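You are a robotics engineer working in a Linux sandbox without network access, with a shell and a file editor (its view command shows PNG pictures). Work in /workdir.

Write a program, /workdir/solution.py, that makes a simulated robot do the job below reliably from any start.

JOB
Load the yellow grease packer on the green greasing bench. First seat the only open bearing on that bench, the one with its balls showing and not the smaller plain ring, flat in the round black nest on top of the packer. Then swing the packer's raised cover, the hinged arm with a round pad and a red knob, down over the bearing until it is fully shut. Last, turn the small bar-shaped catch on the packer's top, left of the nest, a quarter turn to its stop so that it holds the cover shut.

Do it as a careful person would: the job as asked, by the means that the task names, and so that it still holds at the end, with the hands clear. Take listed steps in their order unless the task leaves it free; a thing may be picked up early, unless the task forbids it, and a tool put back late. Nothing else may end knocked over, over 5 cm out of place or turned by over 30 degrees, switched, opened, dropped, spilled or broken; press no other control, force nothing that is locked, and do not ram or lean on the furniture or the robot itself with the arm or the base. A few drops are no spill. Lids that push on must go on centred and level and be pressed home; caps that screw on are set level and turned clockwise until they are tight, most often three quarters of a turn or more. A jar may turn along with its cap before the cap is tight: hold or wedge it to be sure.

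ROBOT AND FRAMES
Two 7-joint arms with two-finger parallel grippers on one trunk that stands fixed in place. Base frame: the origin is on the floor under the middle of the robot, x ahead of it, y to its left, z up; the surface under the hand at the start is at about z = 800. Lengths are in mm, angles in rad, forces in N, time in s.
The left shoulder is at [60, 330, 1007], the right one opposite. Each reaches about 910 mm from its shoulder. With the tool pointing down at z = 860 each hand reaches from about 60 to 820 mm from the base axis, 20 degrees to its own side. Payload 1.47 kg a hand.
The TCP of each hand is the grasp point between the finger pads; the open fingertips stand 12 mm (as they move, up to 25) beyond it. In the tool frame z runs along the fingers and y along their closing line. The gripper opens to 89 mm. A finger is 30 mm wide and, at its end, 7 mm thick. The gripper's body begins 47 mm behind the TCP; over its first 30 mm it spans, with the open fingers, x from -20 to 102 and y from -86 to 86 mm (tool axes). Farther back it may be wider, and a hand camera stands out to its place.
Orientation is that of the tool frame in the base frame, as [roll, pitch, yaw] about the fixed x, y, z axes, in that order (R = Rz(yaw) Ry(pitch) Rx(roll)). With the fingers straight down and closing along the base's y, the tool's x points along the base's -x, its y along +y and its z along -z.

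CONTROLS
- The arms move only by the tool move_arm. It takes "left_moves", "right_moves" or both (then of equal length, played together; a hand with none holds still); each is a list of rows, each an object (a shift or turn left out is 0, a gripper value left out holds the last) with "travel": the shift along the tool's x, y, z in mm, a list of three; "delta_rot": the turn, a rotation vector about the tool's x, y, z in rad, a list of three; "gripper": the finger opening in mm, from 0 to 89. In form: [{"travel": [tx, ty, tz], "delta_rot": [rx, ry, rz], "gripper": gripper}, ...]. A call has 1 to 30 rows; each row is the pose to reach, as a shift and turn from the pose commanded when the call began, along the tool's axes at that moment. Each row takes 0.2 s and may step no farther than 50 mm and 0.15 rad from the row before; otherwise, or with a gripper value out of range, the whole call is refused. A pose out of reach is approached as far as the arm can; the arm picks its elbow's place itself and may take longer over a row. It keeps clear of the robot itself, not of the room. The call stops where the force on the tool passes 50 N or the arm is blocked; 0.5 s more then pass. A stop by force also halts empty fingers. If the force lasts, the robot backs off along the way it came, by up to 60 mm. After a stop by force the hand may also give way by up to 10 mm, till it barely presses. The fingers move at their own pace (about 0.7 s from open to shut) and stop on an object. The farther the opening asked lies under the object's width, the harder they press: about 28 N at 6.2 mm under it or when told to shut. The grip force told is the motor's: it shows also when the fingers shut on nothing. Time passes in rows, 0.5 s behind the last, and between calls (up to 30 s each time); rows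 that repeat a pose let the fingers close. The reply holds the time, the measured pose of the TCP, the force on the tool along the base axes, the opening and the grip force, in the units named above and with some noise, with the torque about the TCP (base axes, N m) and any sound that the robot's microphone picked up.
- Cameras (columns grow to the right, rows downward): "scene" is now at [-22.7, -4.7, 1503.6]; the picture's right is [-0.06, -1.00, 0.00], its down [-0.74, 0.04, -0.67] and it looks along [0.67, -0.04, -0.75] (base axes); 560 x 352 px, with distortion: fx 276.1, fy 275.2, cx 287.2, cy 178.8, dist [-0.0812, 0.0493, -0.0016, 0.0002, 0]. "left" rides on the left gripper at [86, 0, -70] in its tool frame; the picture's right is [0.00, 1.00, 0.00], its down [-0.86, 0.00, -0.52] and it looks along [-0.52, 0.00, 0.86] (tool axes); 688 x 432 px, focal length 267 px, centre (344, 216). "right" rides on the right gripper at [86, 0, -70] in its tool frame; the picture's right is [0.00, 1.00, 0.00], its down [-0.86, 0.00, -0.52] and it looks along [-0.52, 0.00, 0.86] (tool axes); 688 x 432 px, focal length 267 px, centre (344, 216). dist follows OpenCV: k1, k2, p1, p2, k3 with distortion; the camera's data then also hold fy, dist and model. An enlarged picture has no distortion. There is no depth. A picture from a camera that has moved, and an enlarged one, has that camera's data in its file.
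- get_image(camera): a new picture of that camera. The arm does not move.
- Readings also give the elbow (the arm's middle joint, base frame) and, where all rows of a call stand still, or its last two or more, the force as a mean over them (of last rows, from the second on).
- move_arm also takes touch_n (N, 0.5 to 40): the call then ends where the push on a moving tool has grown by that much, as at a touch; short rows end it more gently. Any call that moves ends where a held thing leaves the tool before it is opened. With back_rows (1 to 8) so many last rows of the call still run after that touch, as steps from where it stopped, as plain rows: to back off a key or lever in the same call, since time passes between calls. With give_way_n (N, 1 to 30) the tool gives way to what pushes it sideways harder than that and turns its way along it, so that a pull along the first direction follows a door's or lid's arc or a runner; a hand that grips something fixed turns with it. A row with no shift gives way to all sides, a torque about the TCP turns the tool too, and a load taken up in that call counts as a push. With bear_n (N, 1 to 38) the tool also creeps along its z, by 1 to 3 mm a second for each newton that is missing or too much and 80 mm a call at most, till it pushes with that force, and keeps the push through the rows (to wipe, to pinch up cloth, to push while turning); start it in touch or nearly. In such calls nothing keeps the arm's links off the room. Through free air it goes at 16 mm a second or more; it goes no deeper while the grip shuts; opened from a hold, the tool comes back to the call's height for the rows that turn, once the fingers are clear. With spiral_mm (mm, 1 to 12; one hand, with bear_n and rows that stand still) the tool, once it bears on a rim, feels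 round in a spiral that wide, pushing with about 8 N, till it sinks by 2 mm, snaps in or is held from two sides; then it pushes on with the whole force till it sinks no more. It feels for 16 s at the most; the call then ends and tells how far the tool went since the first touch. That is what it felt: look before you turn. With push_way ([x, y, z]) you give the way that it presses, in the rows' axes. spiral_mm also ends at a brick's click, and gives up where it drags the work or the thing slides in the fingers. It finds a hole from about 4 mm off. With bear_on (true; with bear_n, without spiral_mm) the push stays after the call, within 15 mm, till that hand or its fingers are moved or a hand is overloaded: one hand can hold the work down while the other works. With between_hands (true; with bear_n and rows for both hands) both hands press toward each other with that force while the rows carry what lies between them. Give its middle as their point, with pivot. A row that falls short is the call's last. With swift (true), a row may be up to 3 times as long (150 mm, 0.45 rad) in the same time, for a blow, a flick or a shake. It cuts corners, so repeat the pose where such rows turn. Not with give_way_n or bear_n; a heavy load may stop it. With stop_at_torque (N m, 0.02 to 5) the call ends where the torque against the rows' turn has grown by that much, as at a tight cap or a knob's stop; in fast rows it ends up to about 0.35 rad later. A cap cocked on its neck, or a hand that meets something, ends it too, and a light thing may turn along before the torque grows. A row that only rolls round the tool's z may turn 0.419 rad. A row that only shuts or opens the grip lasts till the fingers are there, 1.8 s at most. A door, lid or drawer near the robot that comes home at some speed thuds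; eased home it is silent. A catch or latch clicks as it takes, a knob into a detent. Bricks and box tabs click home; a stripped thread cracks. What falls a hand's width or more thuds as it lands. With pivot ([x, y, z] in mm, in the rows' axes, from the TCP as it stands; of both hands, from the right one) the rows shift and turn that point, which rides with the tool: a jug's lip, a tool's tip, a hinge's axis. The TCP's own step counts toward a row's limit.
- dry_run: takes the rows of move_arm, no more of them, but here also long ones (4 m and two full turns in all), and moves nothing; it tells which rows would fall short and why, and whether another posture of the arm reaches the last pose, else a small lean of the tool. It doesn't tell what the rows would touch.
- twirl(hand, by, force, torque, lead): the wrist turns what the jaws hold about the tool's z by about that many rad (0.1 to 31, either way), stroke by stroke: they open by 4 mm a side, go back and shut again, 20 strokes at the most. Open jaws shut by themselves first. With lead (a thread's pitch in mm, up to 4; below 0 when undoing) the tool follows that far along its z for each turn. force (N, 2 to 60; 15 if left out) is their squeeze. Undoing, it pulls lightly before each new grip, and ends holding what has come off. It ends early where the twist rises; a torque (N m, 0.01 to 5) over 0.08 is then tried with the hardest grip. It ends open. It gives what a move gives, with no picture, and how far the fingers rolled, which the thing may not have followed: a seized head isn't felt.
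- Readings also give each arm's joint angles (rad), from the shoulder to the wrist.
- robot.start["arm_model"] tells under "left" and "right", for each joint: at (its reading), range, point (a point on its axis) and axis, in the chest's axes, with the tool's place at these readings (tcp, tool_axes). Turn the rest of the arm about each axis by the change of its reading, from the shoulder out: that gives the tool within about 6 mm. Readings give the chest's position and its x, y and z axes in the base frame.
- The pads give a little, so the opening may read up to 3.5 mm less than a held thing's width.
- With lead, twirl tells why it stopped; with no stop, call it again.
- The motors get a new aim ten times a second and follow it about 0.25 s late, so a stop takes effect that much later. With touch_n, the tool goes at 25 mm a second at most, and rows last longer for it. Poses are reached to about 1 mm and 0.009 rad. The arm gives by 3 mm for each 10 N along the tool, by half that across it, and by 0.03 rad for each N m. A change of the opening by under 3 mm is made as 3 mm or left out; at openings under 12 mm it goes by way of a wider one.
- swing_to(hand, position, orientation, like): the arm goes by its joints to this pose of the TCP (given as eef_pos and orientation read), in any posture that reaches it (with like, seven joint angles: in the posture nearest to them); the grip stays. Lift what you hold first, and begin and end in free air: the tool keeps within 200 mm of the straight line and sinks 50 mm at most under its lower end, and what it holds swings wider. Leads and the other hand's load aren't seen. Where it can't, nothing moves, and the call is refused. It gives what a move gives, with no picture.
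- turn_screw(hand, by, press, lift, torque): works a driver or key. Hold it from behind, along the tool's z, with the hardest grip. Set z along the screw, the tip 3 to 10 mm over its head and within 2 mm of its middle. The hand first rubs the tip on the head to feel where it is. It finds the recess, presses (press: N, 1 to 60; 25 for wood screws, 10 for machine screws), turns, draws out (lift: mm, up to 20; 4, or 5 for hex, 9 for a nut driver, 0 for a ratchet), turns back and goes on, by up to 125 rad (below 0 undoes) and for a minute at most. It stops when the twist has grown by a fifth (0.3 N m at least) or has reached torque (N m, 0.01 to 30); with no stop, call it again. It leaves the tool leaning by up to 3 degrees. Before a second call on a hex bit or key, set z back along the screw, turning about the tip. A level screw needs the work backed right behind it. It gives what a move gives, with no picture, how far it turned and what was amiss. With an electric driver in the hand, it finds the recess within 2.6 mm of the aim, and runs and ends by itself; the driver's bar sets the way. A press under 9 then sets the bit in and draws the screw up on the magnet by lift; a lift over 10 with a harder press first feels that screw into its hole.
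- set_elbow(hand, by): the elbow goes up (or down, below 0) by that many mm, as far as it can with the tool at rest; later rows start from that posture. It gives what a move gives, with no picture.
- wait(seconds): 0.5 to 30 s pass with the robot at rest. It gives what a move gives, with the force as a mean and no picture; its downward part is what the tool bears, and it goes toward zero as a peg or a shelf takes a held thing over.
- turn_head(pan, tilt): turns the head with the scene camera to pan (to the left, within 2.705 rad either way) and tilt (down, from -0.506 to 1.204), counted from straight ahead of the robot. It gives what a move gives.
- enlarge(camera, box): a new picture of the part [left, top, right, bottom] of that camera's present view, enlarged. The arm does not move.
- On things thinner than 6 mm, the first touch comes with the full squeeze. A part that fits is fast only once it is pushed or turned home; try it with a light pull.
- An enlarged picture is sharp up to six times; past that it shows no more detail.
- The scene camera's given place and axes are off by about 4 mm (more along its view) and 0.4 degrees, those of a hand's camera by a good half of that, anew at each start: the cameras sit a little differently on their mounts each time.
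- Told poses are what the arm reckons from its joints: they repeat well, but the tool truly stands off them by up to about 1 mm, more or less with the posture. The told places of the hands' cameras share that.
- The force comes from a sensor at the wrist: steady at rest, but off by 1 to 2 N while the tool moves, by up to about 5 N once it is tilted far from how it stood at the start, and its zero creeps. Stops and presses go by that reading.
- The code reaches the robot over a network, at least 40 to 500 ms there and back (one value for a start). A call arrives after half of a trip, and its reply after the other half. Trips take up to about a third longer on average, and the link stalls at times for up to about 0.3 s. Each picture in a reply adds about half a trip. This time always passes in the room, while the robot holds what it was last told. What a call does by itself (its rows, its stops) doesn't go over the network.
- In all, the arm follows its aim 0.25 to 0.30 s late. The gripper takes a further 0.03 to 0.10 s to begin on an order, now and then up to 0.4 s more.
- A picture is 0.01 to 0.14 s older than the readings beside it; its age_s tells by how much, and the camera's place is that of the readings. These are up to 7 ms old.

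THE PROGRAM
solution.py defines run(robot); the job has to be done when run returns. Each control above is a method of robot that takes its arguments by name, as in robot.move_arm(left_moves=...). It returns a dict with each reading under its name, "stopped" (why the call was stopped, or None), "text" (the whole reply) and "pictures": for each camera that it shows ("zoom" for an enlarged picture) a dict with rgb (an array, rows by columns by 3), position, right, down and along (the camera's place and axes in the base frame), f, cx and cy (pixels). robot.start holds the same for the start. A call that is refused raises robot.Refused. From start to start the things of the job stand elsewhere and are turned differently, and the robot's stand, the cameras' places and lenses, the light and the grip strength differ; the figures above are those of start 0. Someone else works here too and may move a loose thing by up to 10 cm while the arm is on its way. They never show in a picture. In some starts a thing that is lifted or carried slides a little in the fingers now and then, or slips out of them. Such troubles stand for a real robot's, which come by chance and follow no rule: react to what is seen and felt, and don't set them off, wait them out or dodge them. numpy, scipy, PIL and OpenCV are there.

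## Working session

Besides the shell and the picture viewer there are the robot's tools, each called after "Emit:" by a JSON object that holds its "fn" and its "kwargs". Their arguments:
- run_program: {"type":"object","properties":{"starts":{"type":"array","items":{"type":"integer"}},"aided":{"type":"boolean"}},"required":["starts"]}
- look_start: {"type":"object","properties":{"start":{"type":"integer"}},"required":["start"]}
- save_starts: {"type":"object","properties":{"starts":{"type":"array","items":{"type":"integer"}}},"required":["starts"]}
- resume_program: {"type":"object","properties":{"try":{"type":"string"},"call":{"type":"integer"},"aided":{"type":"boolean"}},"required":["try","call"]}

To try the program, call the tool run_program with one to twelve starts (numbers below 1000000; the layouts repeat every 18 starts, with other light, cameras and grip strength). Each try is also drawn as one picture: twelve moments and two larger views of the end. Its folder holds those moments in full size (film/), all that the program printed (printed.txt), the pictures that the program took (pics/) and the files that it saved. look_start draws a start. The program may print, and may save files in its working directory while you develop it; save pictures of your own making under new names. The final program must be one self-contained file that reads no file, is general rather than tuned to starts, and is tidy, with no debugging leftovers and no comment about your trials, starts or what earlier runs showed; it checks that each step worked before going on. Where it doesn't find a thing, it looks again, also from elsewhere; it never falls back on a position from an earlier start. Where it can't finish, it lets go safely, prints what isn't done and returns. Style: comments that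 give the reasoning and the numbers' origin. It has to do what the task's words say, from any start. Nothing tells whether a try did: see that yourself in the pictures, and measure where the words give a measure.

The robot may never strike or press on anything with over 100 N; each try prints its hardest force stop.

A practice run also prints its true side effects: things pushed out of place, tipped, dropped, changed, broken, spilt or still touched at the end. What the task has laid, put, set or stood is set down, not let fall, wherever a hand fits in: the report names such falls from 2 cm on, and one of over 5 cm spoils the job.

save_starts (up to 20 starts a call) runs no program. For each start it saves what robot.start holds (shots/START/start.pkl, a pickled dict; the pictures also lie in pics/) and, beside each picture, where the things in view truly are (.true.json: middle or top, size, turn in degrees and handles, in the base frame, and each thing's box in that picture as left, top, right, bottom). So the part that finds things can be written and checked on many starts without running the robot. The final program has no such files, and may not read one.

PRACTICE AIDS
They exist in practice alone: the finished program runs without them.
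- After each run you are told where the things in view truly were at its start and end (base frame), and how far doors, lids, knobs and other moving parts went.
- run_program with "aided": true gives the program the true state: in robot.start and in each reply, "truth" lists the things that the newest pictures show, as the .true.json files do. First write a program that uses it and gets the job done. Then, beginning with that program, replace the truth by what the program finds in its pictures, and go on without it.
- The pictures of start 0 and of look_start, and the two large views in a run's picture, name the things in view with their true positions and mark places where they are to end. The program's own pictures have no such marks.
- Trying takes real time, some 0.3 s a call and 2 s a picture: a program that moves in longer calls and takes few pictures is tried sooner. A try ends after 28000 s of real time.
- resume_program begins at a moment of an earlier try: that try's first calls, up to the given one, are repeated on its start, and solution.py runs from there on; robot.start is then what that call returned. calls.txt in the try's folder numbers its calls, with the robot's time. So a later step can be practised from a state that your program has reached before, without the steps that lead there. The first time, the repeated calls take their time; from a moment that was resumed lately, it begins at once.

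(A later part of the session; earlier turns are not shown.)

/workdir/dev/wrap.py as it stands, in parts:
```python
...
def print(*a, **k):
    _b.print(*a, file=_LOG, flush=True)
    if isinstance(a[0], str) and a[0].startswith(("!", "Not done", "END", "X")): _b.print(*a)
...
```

Emit:
{"fn": "run_program", "kwargs": {"starts": [40014,41024,42016,43007,44016,45007,46017,47008,48018,49009,50020,51011]}}

```text
start 40014: the program ran to its end; ended at 121 s after 58 calls; force stops 0; side effects: none; picture: runs/044_start40014/film.png
truly, at the start (base frame, mm): open bearing middle [270.0, -2.0, 808.0], turned 67.0 degrees; grease packer nest top [615.0, -25.0, 868.0], turned -90.0 degrees; grease packer clamp middle [741.0, -25.0, 1009.0], turned to 95.0 degrees (shut 0.0, open 95.0); grease packer catch middle [571.0, 28.0, 922.0], turned to 90.0 degrees (shut 0.0, open 90.0); shrink freezer power switch middle [510.0, 240.0, 1000.0], turned to 90.0 degrees (shut 0.0, open 90.0); shrink freezer door middle [528.0, 460.0, 990.0], turned to 0.0 degrees (shut 0.0, open 115.0); inner ring middle [370.0, 0.0, 808.0], turned 78.0 degrees; grease pump lever middle [640.0, -200.0, 1024.0], turned to -0.0 degrees (shut 0.0, open 50.0); inner ring middle [270.0, -2.0, 808.0], turned to -0.0 degrees (shut 0.0, open 360.0)
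truly, at the end (base frame, mm): open bearing middle [615.0, -25.0, 876.0], turned 59.0 degrees; grease packer nest top [615.0, -25.0, 868.0], turned -90.0 degrees; grease packer clamp middle [617.0, -25.0, 902.0], turned to 0.2 degrees (shut 0.0, open 95.0); grease packer catch middle [580.0, 19.0, 922.0], turned to 0.0 degrees (shut 0.0, open 90.0); shrink freezer door middle [528.0, 460.0, 990.0], turned to 0.0 degrees (shut 0.0, open 115.0); shrink freezer power switch middle [510.0, 240.0, 1000.0], turned to 90.0 degrees (shut 0.0, open 90.0); grease rag middle [360.0, -298.0, 801.0], its own corners [[270.0, -232.0, 801.0], [271.0, -233.0, 803.0], [466.0, -272.0, 802.0], [466.0, -269.0, 801.0]], 53% lying open; steel ball middle [670.0, -400.0, 1028.0], turned 90.0 degrees; steel ball middle [670.0, -400.0, 1014.0], turned 90.0 degrees; steel ball middle [670.0, -400.0, 1000.0], turned 90.0 degrees; steel ball middle [670.0, -400.0, 986.0], turned 90.0 degrees; ball dispenser plunger middle [629.0, -400.0, 918.0], slid to -0.0 (shut 0.0, open 23.0)
truly, parts that move: grease packer clamp turns from 0 (shut) to 95 (open) degrees: 95 at the start, 0.2 to 95 on the way, 0.2 at the end; grease packer catch turns from 0 (shut) to 90 (open) degrees: 90 at the start, -0 to 90 on the way, 0 at the end; shrink freezer power switch turns from 0 (shut) to 90 (open) degrees: 90 at the start, 90 to 90 on the way, 90 at the end; shrink freezer door turns from 0 (shut) to 115 (open) degrees: 0 at the start, 0 to 0 on the way, 0 at the end; grease pump lever turns from 0 (shut) to 50 (open) degrees: -0 at the start, -0 to -0 on the way, -0 at the end; inner ring turns from 0 (shut) to 360 (open) degrees: -0 at the start, -0 to -0 on the way, -0 at the end; ball dispenser plunger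 slides from 0 (shut) to 23 (open) mm: -0 at the start, -0 to -0 on the way, -0 at the end; inner ring turns from 0 (shut) to 360 (open) degrees: -0 at the start, -0 to -0 on the way, -0 at the end

start 41024: the program ran to its end; ended at 111 s after 58 calls; force stops 0; side effects: none; picture: runs/044_start41024/film.png
truly, at the start (base frame, mm): open bearing middle [496.0, -32.0, 808.0], turned 176.0 degrees; grease packer nest top [615.0, -25.0, 868.0], turned -90.0 degrees; grease packer clamp middle [741.0, -25.0, 1009.0], turned to 95.0 degrees (shut 0.0, open 95.0); grease packer catch middle [571.0, 28.0, 922.0], turned to 90.0 degrees (shut 0.0, open 90.0); shrink freezer power switch middle [510.0, 240.0, 1000.0], turned to 90.0 degrees (shut 0.0, open 90.0); grease pump lever middle [640.0, -200.0, 1024.0], turned to -0.0 degrees (shut 0.0, open 50.0); inner ring middle [370.0, 71.0, 808.0], turned 78.0 degrees; shrink freezer door middle [527.0, 460.0, 990.0], turned to 0.0 degrees (shut 0.0, open 115.0)
truly, at the end (base frame, mm): open bearing middle [614.0, -25.0, 876.0], turned 136.0 degrees; grease packer nest top [615.0, -25.0, 868.0], turned -90.0 degrees; grease packer clamp middle [617.0, -25.0, 902.0], turned to 0.2 degrees (shut 0.0, open 95.0); grease packer catch middle [580.0, 19.0, 922.0], turned to 0.0 degrees (shut 0.0, open 90.0); shrink freezer door middle [527.0, 460.0, 990.0], turned to 0.0 degrees (shut 0.0, open 115.0); shrink freezer power switch middle [510.0, 240.0, 1000.0], turned to 90.0 degrees (shut 0.0, open 90.0); grease rag middle [360.0, -298.0, 801.0], its own corners [[270.0, -232.0, 801.0], [271.0, -233.0, 803.0], [466.0, -272.0, 802.0], [466.0, -269.0, 801.0]], 53% lying open; steel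 ball middle [670.0, -400.0, 1028.0], turned 90.0 degrees; steel ball middle [670.0, -400.0, 1014.0], turned 90.0 degrees; steel ball middle [670.0, -400.0, 1000.0], turned 90.0 degrees; steel ball middle [670.0, -400.0, 986.0], turned 90.0 degrees; ball dispenser plunger middle [629.0, -400.0, 918.0], slid to -0.0 (shut 0.0, open 23.0)
truly, parts that move: grease packer clamp turns from 0 (shut) to 95 (open) degrees: 95 at the start, 0.2 to 95 on the way, 0.2 at the end; grease packer catch turns from 0 (shut) to 90 (open) degrees: 90 at the start, -0 to 90 on the way, 0 at the end; shrink freezer power switch turns from 0 (shut) to 90 (open) degrees: 90 at the start, 90 to 90 on the way, 90 at the end; grease pump lever turns from 0 (shut) to 50 (open) degrees: -0 at the start, -0 to -0 on the way, -0 at the end; shrink freezer door turns from 0 (shut) to 115 (open) degrees: 0 at the start, 0 to 0 on the way, 0 at the end; ball dispenser plunger slides from 0 (shut) to 23 (open) mm: -0 at the start, -0 to -0 on the way, -0 at the end; inner ring turns from 0 (shut) to 360 (open) degrees: 0 at the start, 0 to 0 on the way, 0 at the end; inner ring turns from 0 (shut) to 360 (open) degrees: -0 at the start, -0 to -0 on the way, -0 at the end

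start 42016: the program ran to its end; ended at 101 s after 58 calls; force stops 0; side effects: none; picture: runs/044_start42016/film.png
truly, at the start (base frame, mm): open bearing middle [375.0, -160.0, 808.0], turned 163.0 degrees; grease packer nest top [665.0, -25.0, 868.0], turned -90.0 degrees; grease packer clamp middle [791.0, -25.0, 1009.0], turned to 95.0 degrees (shut 0.0, open 95.0); grease packer catch middle [621.0, 28.0, 922.0], turned to 90.0 degrees (shut 0.0, open 90.0); shrink freezer power switch middle [560.0, 240.0, 1000.0], turned to 90.0 degrees (shut 0.0, open 90.0); grease pump lever middle [690.0, -200.0, 1024.0], turned to -0.0 degrees (shut 0.0, open 50.0)
truly, at the end (base frame, mm): open bearing middle [665.0, -25.0, 876.0], turned 160.0 degrees; grease packer nest top [665.0, -25.0, 868.0], turned -90.0 degrees; grease packer clamp middle [667.0, -25.0, 902.0], turned to 0.2 degrees (shut 0.0, open 95.0); grease packer catch middle [630.0, 19.0, 922.0], turned to -0.0 degrees (shut 0.0, open 90.0); shrink freezer door middle [578.0, 460.0, 990.0], turned to 0.0 degrees (shut 0.0, open 115.0); shrink freezer power switch middle [560.0, 240.0, 1000.0], turned to 90.0 degrees (shut 0.0, open 90.0); grease rag middle [410.0, -298.0, 801.0], its own corners [[320.0, -232.0, 801.0], [321.0, -233.0, 803.0], [516.0, -272.0, 802.0], [516.0, -269.0, 801.0]], 53% lying open
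truly, parts that move: grease packer clamp turns from 0 (shut) to 95 (open) degrees: 95 at the start, 0.2 to 95 on the way, 0.2 at the end; grease packer catch turns from 0 (shut) to 90 (open) degrees: 90 at the start, -0 to 90 on the way, -0 at the end; shrink freezer power switch turns from 0 (shut) to 90 (open) degrees: 90 at the start, 90 to 90 on the way, 90 at the end; grease pump lever turns from 0 (shut) to 50 (open) degrees: -0 at the start, -0 to -0 on the way, -0 at the end; shrink freezer door turns from 0 (shut) to 115 (open) degrees: 0 at the start, 0 to 0 on the way, 0 at the end; inner ring turns from 0 (shut) to 360 (open) degrees: 0 at the start, 0 to 0 on the way, 0 at the end; ball dispenser plunger slides from 0 (shut) to 23 (open) mm: -0 at the start, -0 to -0 on the way, -0 at the end; inner ring turns from 0 (shut) to 360 (open) degrees: -0 at the start, -0 to -0 on the way, -0 at the end

start 43007: the program ran to its end; ended at 138 s after 73 calls; force stops 0; side effects: none; picture: runs/044_start43007/film.png
truly, at the start (base frame, mm): open bearing middle [451.0, 377.0, 808.0], turned 178.0 degrees; grease packer nest top [615.0, -25.0, 868.0], turned -90.0 degrees; grease packer clamp middle [741.0, -25.0, 1009.0], turned to 95.0 degrees (shut 0.0, open 95.0); grease packer catch middle [571.0, 28.0, 922.0], turned to 90.0 degrees (shut 0.0, open 90.0); shrink freezer power switch middle [510.0, 240.0, 1000.0], turned to 90.0 degrees (shut 0.0, open 90.0); grease pump lever middle [640.0, -200.0, 1024.0], turned to -0.0 degrees (shut 0.0, open 50.0); shrink freezer door middle [527.0, 460.0, 990.0], turned to 0.0 degrees (shut 0.0, open 115.0); inner ring middle [370.0, 312.0, 808.0], turned 78.0 degrees; grease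 rag middle [360.0, -298.0, 801.0], its own corners [[270.0, -232.0, 801.0], [271.0, -233.0, 803.0], [466.0, -272.0, 802.0], [466.0, -269.0, 801.0]], 53% lying open
truly, at the end (base frame, mm): open bearing middle [614.0, -25.0, 876.0], turned 168.0 degrees; grease packer nest top [615.0, -25.0, 868.0], turned -90.0 degrees; grease packer clamp middle [617.0, -25.0, 902.0], turned to 0.2 degrees (shut 0.0, open 95.0); grease packer catch middle [580.0, 19.0, 922.0], turned to -0.0 degrees (shut 0.0, open 90.0); shrink freezer door middle [527.0, 460.0, 990.0], turned to 0.0 degrees (shut 0.0, open 115.0); shrink freezer power switch middle [510.0, 240.0, 1000.0], turned to 90.0 degrees (shut 0.0, open 90.0); inner ring middle [370.0, 312.0, 808.0], turned 78.0 degrees; grease rag middle [360.0, -298.0, 801.0], its own corners [[270.0, -232.0, 801.0], [271.0, -233.0, 803.0], [466.0, -272.0, 802.0], [466.0, -269.0, 801.0]], 53% lying open; steel ball middle [670.0, -400.0, 1028.0], turned 90.0 degrees; steel ball middle [670.0, -400.0, 1014.0], turned 90.0 degrees; steel ball middle [670.0, -400.0, 1000.0], turned 90.0 degrees; steel ball middle [670.0, -400.0, 986.0], turned 90.0 degrees; ball dispenser plunger middle [629.0, -400.0, 918.0], slid to -0.0 (shut 0.0, open 23.0)
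truly, parts that move: grease packer clamp turns from 0 (shut) to 95 (open) degrees: 95 at the start, 0.2 to 95 on the way, 0.2 at the end; grease packer catch turns from 0 (shut) to 90 (open) degrees: 90 at the start, -0 to 90 on the way, -0 at the end; shrink freezer power switch turns from 0 (shut) to 90 (open) degrees: 90 at the start, 90 to 90 on the way, 90 at the end; grease pump lever turns from 0 (shut) to 50 (open) degrees: -0 at the start, -0 to -0 on the way, -0 at the end; shrink freezer door turns from 0 (shut) to 115 (open) degrees: 0 at the start, 0 to 0 on the way, 0 at the end; inner ring turns from 0 (shut) to 360 (open) degrees: 0 at the start, 0 to 0 on the way, -0 at the end; ball dispenser plunger slides from 0 (shut) to 23 (open) mm: -0 at the start, -0 to -0 on the way, -0 at the end; inner ring turns from 0 (shut) to 360 (open) degrees: 0 at the start, 0 to 0 on the way, 0 at the end

start 44016: the program ran to its end; ended at 153 s after 71 calls; force stops 0; side effects: none; picture: runs/044_start44016/film.png
truly, at the start (base frame, mm): open bearing middle [528.0, 228.0, 808.0], turned 16.0 degrees; grease packer nest top [665.0, -25.0, 868.0], turned -90.0 degrees; grease packer clamp middle [791.0, -25.0, 1009.0], turned to 95.0 degrees (shut 0.0, open 95.0); grease packer catch middle [621.0, 28.0, 922.0], turned to 90.0 degrees (shut 0.0, open 90.0); shrink freezer power switch middle [560.0, 240.0, 1000.0], turned to 90.0 degrees (shut 0.0, open 90.0)
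truly, at the end (base frame, mm): open bearing middle [664.0, -25.0, 876.0], turned -1.0 degrees; grease packer nest top [665.0, -25.0, 868.0], turned -90.0 degrees; grease packer clamp middle [667.0, -25.0, 902.0], turned to 0.2 degrees (shut 0.0, open 95.0); grease packer catch middle [630.0, 19.0, 922.0], turned to -0.0 degrees (shut 0.0, open 90.0); shrink freezer door middle [578.0, 460.0, 990.0], turned to 0.0 degrees (shut 0.0, open 115.0); shrink freezer power switch middle [560.0, 240.0, 1000.0], turned to 90.0 degrees (shut 0.0, open 90.0); grease rag middle [410.0, -298.0, 801.0], its own corners [[320.0, -232.0, 801.0], [321.0, -233.0, 803.0], [516.0, -272.0, 802.0], [516.0, -269.0, 801.0]], 53% lying open; inner ring middle [420.0, 277.0, 808.0], turned 78.0 degrees
truly, parts that move: grease packer clamp turns from 0 (shut) to 95 (open) degrees: 95 at the start, 0.2 to 95 on the way, 0.2 at the end; grease packer catch turns from 0 (shut) to 90 (open) degrees: 90 at the start, -0 to 90 on the way, -0 at the end; shrink freezer power switch turns from 0 (shut) to 90 (open) degrees: 90 at the start, 90 to 90 on the way, 90 at the end; shrink freezer door turns from 0 (shut) to 115 (open) degrees: 0 at the start, 0 to 0 on the way, 0 at the end; grease pump lever turns from 0 (shut) to 50 (open) degrees: -0 at the start, -0 to -0 on the way, -0 at the end; inner ring turns from 0 (shut) to 360 (open) degrees: 0 at the start, 0 to 0 on the way, 0 at the end; ball dispenser plunger slides from 0 (shut) to 23 (open) mm: -0 at the start, -0 to -0 on the way, -0 at the end; inner ring turns from 0 (shut) to 360 (open) degrees: 0 at the start, 0 to 0 on the way, 0 at the end

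start 45007: the program ran to its end; ended at 148 s after 84 calls; force stops 0; side effects: none; picture: runs/044_start45007/film.png
truly, at the start (base frame, mm): open bearing middle [660.0, 143.0, 808.0], turned 155.0 degrees; grease packer nest top [615.0, -25.0, 868.0], turned -90.0 degrees; grease packer clamp middle [741.0, -25.0, 1009.0], turned to 95.0 degrees (shut 0.0, open 95.0); grease packer catch middle [571.0, 28.0, 922.0], turned to 90.0 degrees (shut 0.0, open 90.0); grease pump lever middle [640.0, -200.0, 1024.0], turned to -0.0 degrees (shut 0.0, open 50.0); shrink freezer power switch middle [510.0, 240.0, 1000.0], turned to 90.0 degrees (shut 0.0, open 90.0)
truly, at the end (base frame, mm): open bearing middle [614.0, -25.0, 876.0], turned 131.0 degrees; grease packer nest top [615.0, -25.0, 868.0], turned -90.0 degrees; grease packer clamp middle [617.0, -25.0, 902.0], turned to 0.2 degrees (shut 0.0, open 95.0); grease packer catch middle [580.0, 19.0, 922.0], turned to -0.0 degrees (shut 0.0, open 90.0); shrink freezer door middle [528.0, 460.0, 990.0], turned to 0.0 degrees (shut 0.0, open 115.0); shrink freezer power switch middle [510.0, 240.0, 1000.0], turned to 90.0 degrees (shut 0.0, open 90.0); grease rag middle [360.0, -298.0, 801.0], its own corners [[270.0, -232.0, 801.0], [271.0, -233.0, 803.0], [466.0, -272.0, 802.0], [466.0, -269.0, 801.0]], 53% lying open; steel ball middle [670.0, -400.0, 1028.0], turned 90.0 degrees; steel ball middle [670.0, -400.0, 1014.0], turned 90.0 degrees; steel ball middle [670.0, -400.0, 1000.0], turned 90.0 degrees; steel ball middle [670.0, -400.0, 986.0], turned 90.0 degrees; ball dispenser plunger middle [629.0, -400.0, 918.0], slid to -0.0 (shut 0.0, open 23.0)
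truly, parts that move: grease packer clamp turns from 0 (shut) to 95 (open) degrees: 95 at the start, 0.2 to 95 on the way, 0.2 at the end; grease packer catch turns from 0 (shut) to 90 (open) degrees: 90 at the start, -0 to 90 on the way, -0 at the end; grease pump lever turns from 0 (shut) to 50 (open) degrees: -0 at the start, -0 to -0 on the way, -0 at the end; shrink freezer power switch turns from 0 (shut) to 90 (open) degrees: 90 at the start, 90 to 90 on the way, 90 at the end; shrink freezer door turns from 0 (shut) to 115 (open) degrees: 0 at the start, 0 to 0 on the way, 0 at the end; ball dispenser plunger slides from 0 (shut) to 23 (open) mm: -0 at the start, -0 to -0 on the way, -0 at the end; inner ring turns from 0 (shut) to 360 (open) degrees: 0 at the start, 0 to 0 on the way, 0 at the end; inner ring turns from 0 (shut) to 360 (open) degrees: -8.8 at the start, -8.8 to -8.8 on the way, -8.8 at the end

start 46017: the program ran to its end; ended at 106 s after 58 calls; force stops 0; side effects: none; picture: runs/044_start46017/film.png
truly, at the start (base frame, mm): open bearing middle [363.0, -79.0, 808.0], turned 10.0 degrees; grease packer nest top [615.0, 25.0, 868.0], turned -90.0 degrees; grease packer clamp middle [741.0, 25.0, 1009.0], turned to 95.0 degrees (shut 0.0, open 95.0); grease packer catch middle [571.0, 78.0, 922.0], turned to 90.0 degrees (shut 0.0, open 90.0); shrink freezer power switch middle [510.0, 290.0, 1000.0], turned to 90.0 degrees (shut 0.0, open 90.0); grease pump lever middle [640.0, -150.0, 1024.0], turned to -0.0 degrees (shut 0.0, open 50.0); steel ball middle [670.0, -350.0, 1028.0], turned 90.0 degrees; steel ball middle [670.0, -350.0, 1014.0], turned 90.0 degrees; inner ring middle [363.0, -79.0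, 808.0], turned to 0.0 degrees (shut 0.0, open 360.0); steel ball middle [670.0, -350.0, 1000.0], turned 90.0 degrees
truly, at the end (base frame, mm): open bearing middle [614.0, 25.0, 876.0], turned 8.0 degrees; grease packer nest top [615.0, 25.0, 868.0], turned -90.0 degrees; grease packer clamp middle [617.0, 25.0, 902.0], turned to 0.2 degrees (shut 0.0, open 95.0); grease packer catch middle [580.0, 69.0, 922.0], turned to 0.0 degrees (shut 0.0, open 90.0); shrink freezer power switch middle [510.0, 290.0, 1000.0], turned to 90.0 degrees (shut 0.0, open 90.0); shrink freezer door middle [528.0, 510.0, 990.0], turned to 0.0 degrees (shut 0.0, open 115.0); grease rag middle [360.0, -248.0, 801.0], its own corners [[270.0, -182.0, 801.0], [271.0, -183.0, 803.0], [466.0, -222.0, 802.0], [466.0, -219.0, 801.0]], 53% lying open; steel ball middle [670.0, -350.0, 1028.0], turned 90.0 degrees; steel ball middle [670.0, -350.0, 1014.0], turned 90.0 degrees; steel ball middle [670.0, -350.0, 1000.0], turned 90.0 degrees; steel ball middle [670.0, -350.0, 986.0], turned 90.0 degrees; ball dispenser plunger middle [629.0, -350.0, 918.0], slid to -0.0 (shut 0.0, open 23.0)
truly, parts that move: grease packer clamp turns from 0 (shut) to 95 (open) degrees: 95 at the start, 0.2 to 95 on the way, 0.2 at the end; grease packer catch turns from 0 (shut) to 90 (open) degrees: 90 at the start, -0 to 90 on the way, 0 at the end; shrink freezer power switch turns from 0 (shut) to 90 (open) degrees: 90 at the start, 90 to 90 on the way, 90 at the end; grease pump lever turns from 0 (shut) to 50 (open) degrees: -0 at the start, -0 to -0 on the way, -0 at the end; inner ring turns from 0 (shut) to 360 (open) degrees: 0 at the start, 0 to 1.3 on the way, 1.3 at the end; shrink freezer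 door turns from 0 (shut) to 115 (open) degrees: 0 at the start, 0 to 0 on the way, 0 at the end; inner ring turns from 0 (shut) to 360 (open) degrees: 0 at the start, 0 to 0 on the way, 0 at the end; ball dispenser plunger slides from 0 (shut) to 23 (open) mm: -0 at the start, -0 to -0 on the way, -0 at the end

start 47008: the program ran to its end; ended at 107 s after 58 calls; force stops 0; side effects: none; picture: runs/044_start47008/film.png
truly, at the start (base frame, mm): open bearing middle [247.0, -178.0, 808.0], turned 153.0 degrees; grease packer nest top [565.0, -25.0, 868.0], turned -90.0 degrees; grease packer clamp middle [691.0, -25.0, 1009.0], turned to 95.0 degrees (shut 0.0, open 95.0); grease packer catch middle [521.0, 28.0, 922.0], turned to 90.0 degrees (shut 0.0, open 90.0); shrink freezer power switch middle [460.0, 240.0, 1000.0], turned to 90.0 degrees (shut 0.0, open 90.0); inner ring middle [320.0, -20.0, 808.0], turned 78.0 degrees; grease pump lever middle [590.0, -200.0, 1024.0], turned to -0.0 degrees (shut 0.0, open 50.0); shrink freezer door middle [477.0, 460.0, 990.0], turned to 0.0 degrees (shut 0.0, open 115.0)
truly, at the end (base frame, mm): open bearing middle [564.0, -24.0, 876.0], turned 149.0 degrees; grease packer nest top [565.0, -25.0, 868.0], turned -90.0 degrees; grease packer clamp middle [567.0, -25.0, 902.0], turned to 0.2 degrees (shut 0.0, open 95.0); grease packer catch middle [530.0, 19.0, 922.0], turned to 0.0 degrees (shut 0.0, open 90.0); shrink freezer door middle [477.0, 460.0, 990.0], turned to 0.0 degrees (shut 0.0, open 115.0); shrink freezer power switch middle [460.0, 240.0, 1000.0], turned to 90.0 degrees (shut 0.0, open 90.0); steel ball middle [620.0, -400.0, 1028.0], turned 90.0 degrees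; steel ball middle [620.0, -400.0, 1014.0], turned 90.0 degrees; steel ball middle [620.0, -400.0, 1000.0], turned 90.0 degrees; steel ball middle [620.0, -400.0, 986.0], turned 90.0 degrees; grease rag middle [310.0, -298.0, 801.0], its own corners [[220.0, -232.0, 801.0], [221.0, -233.0, 803.0], [416.0, -272.0, 802.0], [416.0, -269.0, 801.0]], 53% lying open; ball dispenser plunger middle [579.0, -400.0, 918.0], slid to -0.0 (shut 0.0, open 23.0); steel ball middle [620.0, -400.0, 972.0], turned 90.0 degrees; steel ball middle [620.0, -400.0, 959.0], turned 90.0 degrees; grease pump lever middle [590.0, -200.0, 1024.0], turned to -0.0 degrees (shut 0.0, open 50.0); steel ball middle [620.0, -400.0, 945.0], turned 90.0 degrees
truly, parts that move: grease packer clamp turns from 0 (shut) to 95 (open) degrees: 95 at the start, 0.2 to 95 on the way, 0.2 at the end; grease packer catch turns from 0 (shut) to 90 (open) degrees: 90 at the start, -0 to 90 on the way, 0 at the end; shrink freezer power switch turns from 0 (shut) to 90 (open) degrees: 90 at the start, 90 to 90 on the way, 90 at the end; grease pump lever turns from 0 (shut) to 50 (open) degrees: -0 at the start, -0 to -0 on the way, -0 at the end; shrink freezer door turns from 0 (shut) to 115 (open) degrees: 0 at the start, 0 to 0 on the way, 0 at the end; ball dispenser plunger slides from 0 (shut) to 23 (open) mm: -0 at the start, -0 to -0 on the way, -0 at the end; inner ring turns from 0 (shut) to 360 (open) degrees: 0 at the start, 0 to 0 on the way, 0 at the end; inner ring turns from 0 (shut) to 360 (open) degrees: 0 at the start, 0 to 0 on the way, 0 at the end

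start 48018: the program ran to its end; ended at 100 s after 57 calls; force stops 0; side effects: none; picture: runs/044_start48018/film.png
truly, at the start (base frame, mm): open bearing middle [448.0, 105.0, 808.0], turned 111.0 degrees; grease packer nest top [615.0, -25.0, 868.0], turned -90.0 degrees; grease packer clamp middle [741.0, -25.0, 1009.0], turned to 95.0 degrees (shut 0.0, open 95.0); grease packer catch middle [571.0, 28.0, 922.0], turned to 90.0 degrees (shut 0.0, open 90.0); shrink freezer power switch middle [510.0, 240.0, 1000.0], turned to 90.0 degrees (shut 0.0, open 90.0); grease pump lever middle [640.0, -200.0, 1024.0], turned to -0.0 degrees (shut 0.0, open 50.0); shrink freezer door middle [528.0, 460.0, 990.0], turned to 0.0 degrees (shut 0.0, open 115.0)
truly, at the end (base frame, mm): open bearing middle [614.0, -25.0, 876.0], turned 106.0 degrees; grease packer nest top [615.0, -25.0, 868.0], turned -90.0 degrees; grease packer clamp middle [617.0, -25.0, 902.0], turned to 0.2 degrees (shut 0.0, open 95.0); grease packer catch middle [580.0, 19.0, 922.0], turned to 0.0 degrees (shut 0.0, open 90.0); shrink freezer door middle [528.0, 460.0, 990.0], turned to 0.0 degrees (shut 0.0, open 115.0); shrink freezer power switch middle [510.0, 240.0, 1000.0], turned to 90.0 degrees (shut 0.0, open 90.0); grease rag middle [360.0, -298.0, 801.0], its own corners [[270.0, -232.0, 801.0], [271.0, -233.0, 803.0], [466.0, -272.0, 802.0], [466.0, -269.0, 801.0]], 53% lying open; steel ball middle [670.0, -400.0, 1028.0], turned 90.0 degrees; steel ball middle [670.0, -400.0, 1014.0], turned 90.0 degrees; steel ball middle [670.0, -400.0, 1000.0], turned 90.0 degrees; steel ball middle [670.0, -400.0, 986.0], turned 90.0 degrees; ball dispenser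 plunger middle [629.0, -400.0, 918.0], slid to -0.0 (shut 0.0, open 23.0)
truly, parts that move: grease packer clamp turns from 0 (shut) to 95 (open) degrees: 95 at the start, 0.2 to 95 on the way, 0.2 at the end; grease packer catch turns from 0 (shut) to 90 (open) degrees: 90 at the start, 0 to 90 on the way, 0 at the end; shrink freezer power switch turns from 0 (shut) to 90 (open) degrees: 90 at the start, 90 to 90 on the way, 90 at the end; grease pump lever turns from 0 (shut) to 50 (open) degrees: -0 at the start, -0 to -0 on the way, -0 at the end; shrink freezer door turns from 0 (shut) to 115 (open) degrees: 0 at the start, 0 to 0 on the way, 0 at the end; ball dispenser plunger slides from 0 (shut) to 23 (open) mm: -0 at the start, -0 to -0 on the way, -0 at the end; inner ring turns from 0 (shut) to 360 (open) degrees: 0 at the start, 0 to 0 on the way, -0 at the end; inner ring turns from 0 (shut) to 360 (open) degrees: 0 at the start, 0 to 0 on the way, 0 at the end

start 49009: the program ran to its end; ended at 106 s after 58 calls; force stops 0; side effects: none; picture: runs/044_start49009/film.png
truly, at the start (base frame, mm): open bearing middle [313.0, -74.0, 808.0], turned 162.0 degrees; grease packer nest top [615.0, -75.0, 868.0], turned -90.0 degrees; grease packer clamp middle [741.0, -75.0, 1009.0], turned to 95.0 degrees (shut 0.0, open 95.0); grease packer catch middle [571.0, -22.0, 922.0], turned to 90.0 degrees (shut 0.0, open 90.0); shrink freezer power switch middle [510.0, 190.0, 1000.0], turned to 90.0 degrees (shut 0.0, open 90.0); grease pump lever middle [640.0, -250.0, 1024.0], turned to -0.0 degrees (shut 0.0, open 50.0); inner ring middle [313.0, -74.0, 808.0], turned to -0.0 degrees (shut 0.0, open 360.0)
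truly, at the end (base frame, mm): open bearing middle [615.0, -74.0, 876.0], turned 164.0 degrees; grease packer nest top [615.0, -75.0, 868.0], turned -90.0 degrees; grease packer clamp middle [617.0, -75.0, 902.0], turned to 0.2 degrees (shut 0.0, open 95.0); grease packer catch middle [580.0, -31.0, 922.0], turned to 0.0 degrees (shut 0.0, open 90.0); shrink freezer door middle [528.0, 410.0, 990.0], turned to 0.0 degrees (shut 0.0, open 115.0); shrink freezer power switch middle [510.0, 190.0, 1000.0], turned to 90.0 degrees (shut 0.0, open 90.0); grease rag middle [360.0, -348.0, 801.0], its own corners [[270.0, -282.0, 801.0], [271.0, -283.0, 803.0], [466.0, -322.0, 802.0], [466.0, -319.0, 801.0]], 53% lying open; steel ball middle [670.0, -450.0, 1028.0], turned 90.0 degrees; steel ball middle [670.0, -450.0, 1014.0], turned 90.0 degrees; grease pump lever middle [640.0, -250.0, 1024.0], turned to -0.0 degrees (shut 0.0, open 50.0); steel ball middle [670.0, -450.0, 1000.0], turned 90.0 degrees; steel ball middle [670.0, -450.0, 986.0], turned 90.0 degrees; ball dispenser plunger middle [629.0, -450.0, 918.0], slid to -0.0 (shut 0.0, open 23.0)
truly, parts that move: grease packer clamp turns from 0 (shut) to 95 (open) degrees: 95 at the start, 0.2 to 95 on the way, 0.2 at the end; grease packer catch turns from 0 (shut) to 90 (open) degrees: 90 at the start, -0 to 90 on the way, 0 at the end; shrink freezer power switch turns from 0 (shut) to 90 (open) degrees: 90 at the start, 90 to 90 on the way, 90 at the end; grease pump lever turns from 0 (shut) to 50 (open) degrees: -0 at the start, -0 to -0 on the way, -0 at the end; inner ring turns from 0 (shut) to 360 (open) degrees: -0 at the start, -1.3 to -0 on the way, -1.3 at the end; shrink freezer door turns from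 0 (shut) to 115 (open) degrees: 0 at the start, 0 to 0 on the way, 0 at the end; ball dispenser plunger slides from 0 (shut) to 23 (open) mm: -0 at the start, -0 to -0 on the way, -0 at the end; inner ring turns from 0 (shut) to 360 (open) degrees: -0 at the start, -0 to -0 on the way, -0 at the end

start 50020: the program ran to its end; ended at 133 s after 70 calls; force stops 0; side effects: none; picture: runs/044_start50020/film.png
truly, at the start (base frame, mm): open bearing middle [409.0, 244.0, 808.0], turned 57.0 degrees; grease packer nest top [565.0, 25.0, 868.0], turned -90.0 degrees; grease packer clamp middle [691.0, 25.0, 1009.0], turned to 95.0 degrees (shut 0.0, open 95.0); grease packer catch middle [521.0, 78.0, 922.0], turned to 90.0 degrees (shut 0.0, open 90.0); grease pump lever middle [590.0, -150.0, 1024.0], turned to -0.0 degrees (shut 0.0, open 50.0); shrink freezer power switch middle [460.0, 290.0, 1000.0], turned to 90.0 degrees (shut 0.0, open 90.0); steel ball middle [620.0, -350.0, 1028.0], turned 90.0 degrees; steel ball middle [620.0, -350.0, 1014.0], turned 90.0 degrees; steel ball middle [620.0, -350.0, 1000.0], turned 90.0 degrees; steel ball middle [620.0, -350.0, 986.0], turned 90.0 degrees; steel ball middle [620.0, -350.0, 972.0], turned 90.0 degrees; steel ball middle [620.0, -350.0, 959.0], turned 90.0 degrees; ball dispenser plunger middle [579.0, -350.0, 918.0], slid to -0.0 (shut 0.0, open 23.0); steel ball middle [620.0, -350.0, 945.0], turned 90.0 degrees; shrink freezer door middle [478.0, 510.0, 990.0], turned to 0.0 degrees (shut 0.0, open 115.0); steel ball middle [620.0, -350.0, 931.0], turned 90.0 degrees
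truly, at the end (base frame, mm): open bearing middle [564.0, 25.0, 876.0], turned 59.0 degrees; grease packer nest top [565.0, 25.0, 868.0], turned -90.0 degrees; grease packer clamp middle [567.0, 25.0, 902.0], turned to 0.2 degrees (shut 0.0, open 95.0); grease packer catch middle [530.0, 69.0, 922.0], turned to -0.0 degrees (shut 0.0, open 90.0); shrink freezer power switch middle [460.0, 290.0, 1000.0], turned to 90.0 degrees (shut 0.0, open 90.0); shrink freezer door middle [478.0, 510.0, 990.0], turned to 0.0 degrees (shut 0.0, open 115.0); steel ball middle [620.0, -350.0, 1028.0], turned 90.0 degrees; steel ball middle [620.0, -350.0, 1014.0], turned 90.0 degrees; steel ball middle [620.0, -350.0, 1000.0], turned 90.0 degrees; steel ball middle [620.0, -350.0, 986.0], turned 90.0 degrees; inner ring middle [320.0, 254.0, 808.0], turned 78.0 degrees; ball dispenser plunger middle [579.0, -350.0, 918.0], slid to -0.0 (shut 0.0, open 23.0); steel ball middle [620.0, -350.0, 972.0], turned 90.0 degrees; grease rag middle [310.0, -248.0, 801.0], its own corners [[220.0, -182.0, 801.0], [221.0, -183.0, 803.0], [416.0, -222.0, 802.0], [416.0, -219.0, 801.0]], 53% lying open; steel ball middle [620.0, -350.0, 959.0], turned 90.0 degrees; steel ball middle [620.0, -350.0, 945.0], turned 90.0 degrees
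truly, parts that move: grease packer clamp turns from 0 (shut) to 95 (open) degrees: 95 at the start, 0.2 to 95 on the way, 0.2 at the end; grease packer catch turns from 0 (shut) to 90 (open) degrees: 90 at the start, -0 to 90 on the way, -0 at the end; grease pump lever turns from 0 (shut) to 50 (open) degrees: -0 at the start, -0 to -0 on the way, -0 at the end; shrink freezer power switch turns from 0 (shut) to 90 (open) degrees: 90 at the start, 90 to 90 on the way, 90 at the end; ball dispenser plunger slides from 0 (shut) to 23 (open) mm: -0 at the start, -0 to -0 on the way, -0 at the end; shrink freezer door turns from 0 (shut) to 115 (open) degrees: 0 at the start, 0 to 0 on the way, 0 at the end; inner ring turns from 0 (shut) to 360 (open) degrees: -0 at the start, -0.1 to -0 on the way, -0.1 at the end; inner ring turns from 0 (shut) to 360 (open) degrees: -0 at the start, -0 to 0.5 on the way, 0.5 at the end

start 51011: the program ran to its end; ended at 125 s after 58 calls; force stops 0; side effects: none; picture: runs/044_start51011/film.png
truly, at the start (base frame, mm): open bearing middle [468.0, 4.0, 808.0], turned 62.0 degrees; grease packer nest top [615.0, -25.0, 868.0], turned -90.0 degrees; grease packer clamp middle [741.0, -25.0, 1009.0], turned to 95.0 degrees (shut 0.0, open 95.0); grease packer catch middle [571.0, 28.0, 922.0], turned to 90.0 degrees (shut 0.0, open 90.0); shrink freezer power switch middle [510.0, 240.0, 1000.0], turned to 90.0 degrees (shut 0.0, open 90.0); grease pump lever middle [640.0, -200.0, 1024.0], turned to -0.0 degrees (shut 0.0, open 50.0)
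truly, at the end (base frame, mm): open bearing middle [614.0, -25.0, 876.0], turned 66.0 degrees; grease packer nest top [615.0, -25.0, 868.0], turned -90.0 degrees; grease packer clamp middle [617.0, -25.0, 902.0], turned to 0.2 degrees (shut 0.0, open 95.0); grease packer catch middle [580.0, 19.0, 922.0], turned to 0.0 degrees (shut 0.0, open 90.0); shrink freezer door middle [528.0, 460.0, 990.0], turned to 0.0 degrees (shut 0.0, open 115.0); shrink freezer power switch middle [510.0, 240.0, 1000.0], turned to 90.0 degrees (shut 0.0, open 90.0); grease rag middle [360.0, -298.0, 801.0], its own corners [[270.0, -232.0, 801.0], [271.0, -233.0, 803.0], [466.0, -272.0, 802.0], [466.0, -269.0, 801.0]], 53% lying open; steel ball middle [670.0, -400.0, 1028.0], turned 90.0 degrees; steel ball middle [670.0, -400.0, 1014.0], turned 90.0 degrees; steel ball middle [670.0, -400.0, 1000.0], turned 90.0 degrees; steel ball middle [670.0, -400.0, 986.0], turned 90.0 degrees; ball dispenser plunger middle [629.0, -400.0, 918.0], slid to -0.0 (shut 0.0, open 23.0)
truly, parts that move: grease packer clamp turns from 0 (shut) to 95 (open) degrees: 95 at the start, 0.2 to 95 on the way, 0.2 at the end; grease packer catch turns from 0 (shut) to 90 (open) degrees: 90 at the start, -0 to 90 on the way, 0 at the end; shrink freezer power switch turns from 0 (shut) to 90 (open) degrees: 90 at the start, 90 to 90 on the way, 90 at the end; grease pump lever turns from 0 (shut) to 50 (open) degrees: -0 at the start, -0 to -0 on the way, -0 at the end; shrink freezer door turns from 0 (shut) to 115 (open) degrees: 0 at the start, 0 to 0 on the way, 0 at the end; ball dispenser plunger slides from 0 (shut) to 23 (open) mm: -0 at the start, -0 to -0 on the way, -0 at the end; inner ring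 turns from 0 (shut) to 360 (open) degrees: -0 at the start, -0 to -0 on the way, -0 at the end; inner ring turns from 0 (shut) to 360 (open) degrees: -0 at the start, -0 to -0 on the way, -0 at the end
```

```bash
cd /workdir && md5sum solution.py dev/final.py && python -c "import ast;ast.parse(open('solution.py').read());print('parses')" && wc -l solution.py && grep -nE "open\(|pickle|truth|imwrite|\.save\(" solution.py; ls -dt */ | head
```

```text
1ad95552a96d9da23e5ac3eb740583a7  solution.py
1ad95552a96d9da23e5ac3eb740583a7  dev/final.py
parses
1053 solution.py
runs/
dev/
shots/
pics/
start0/
```

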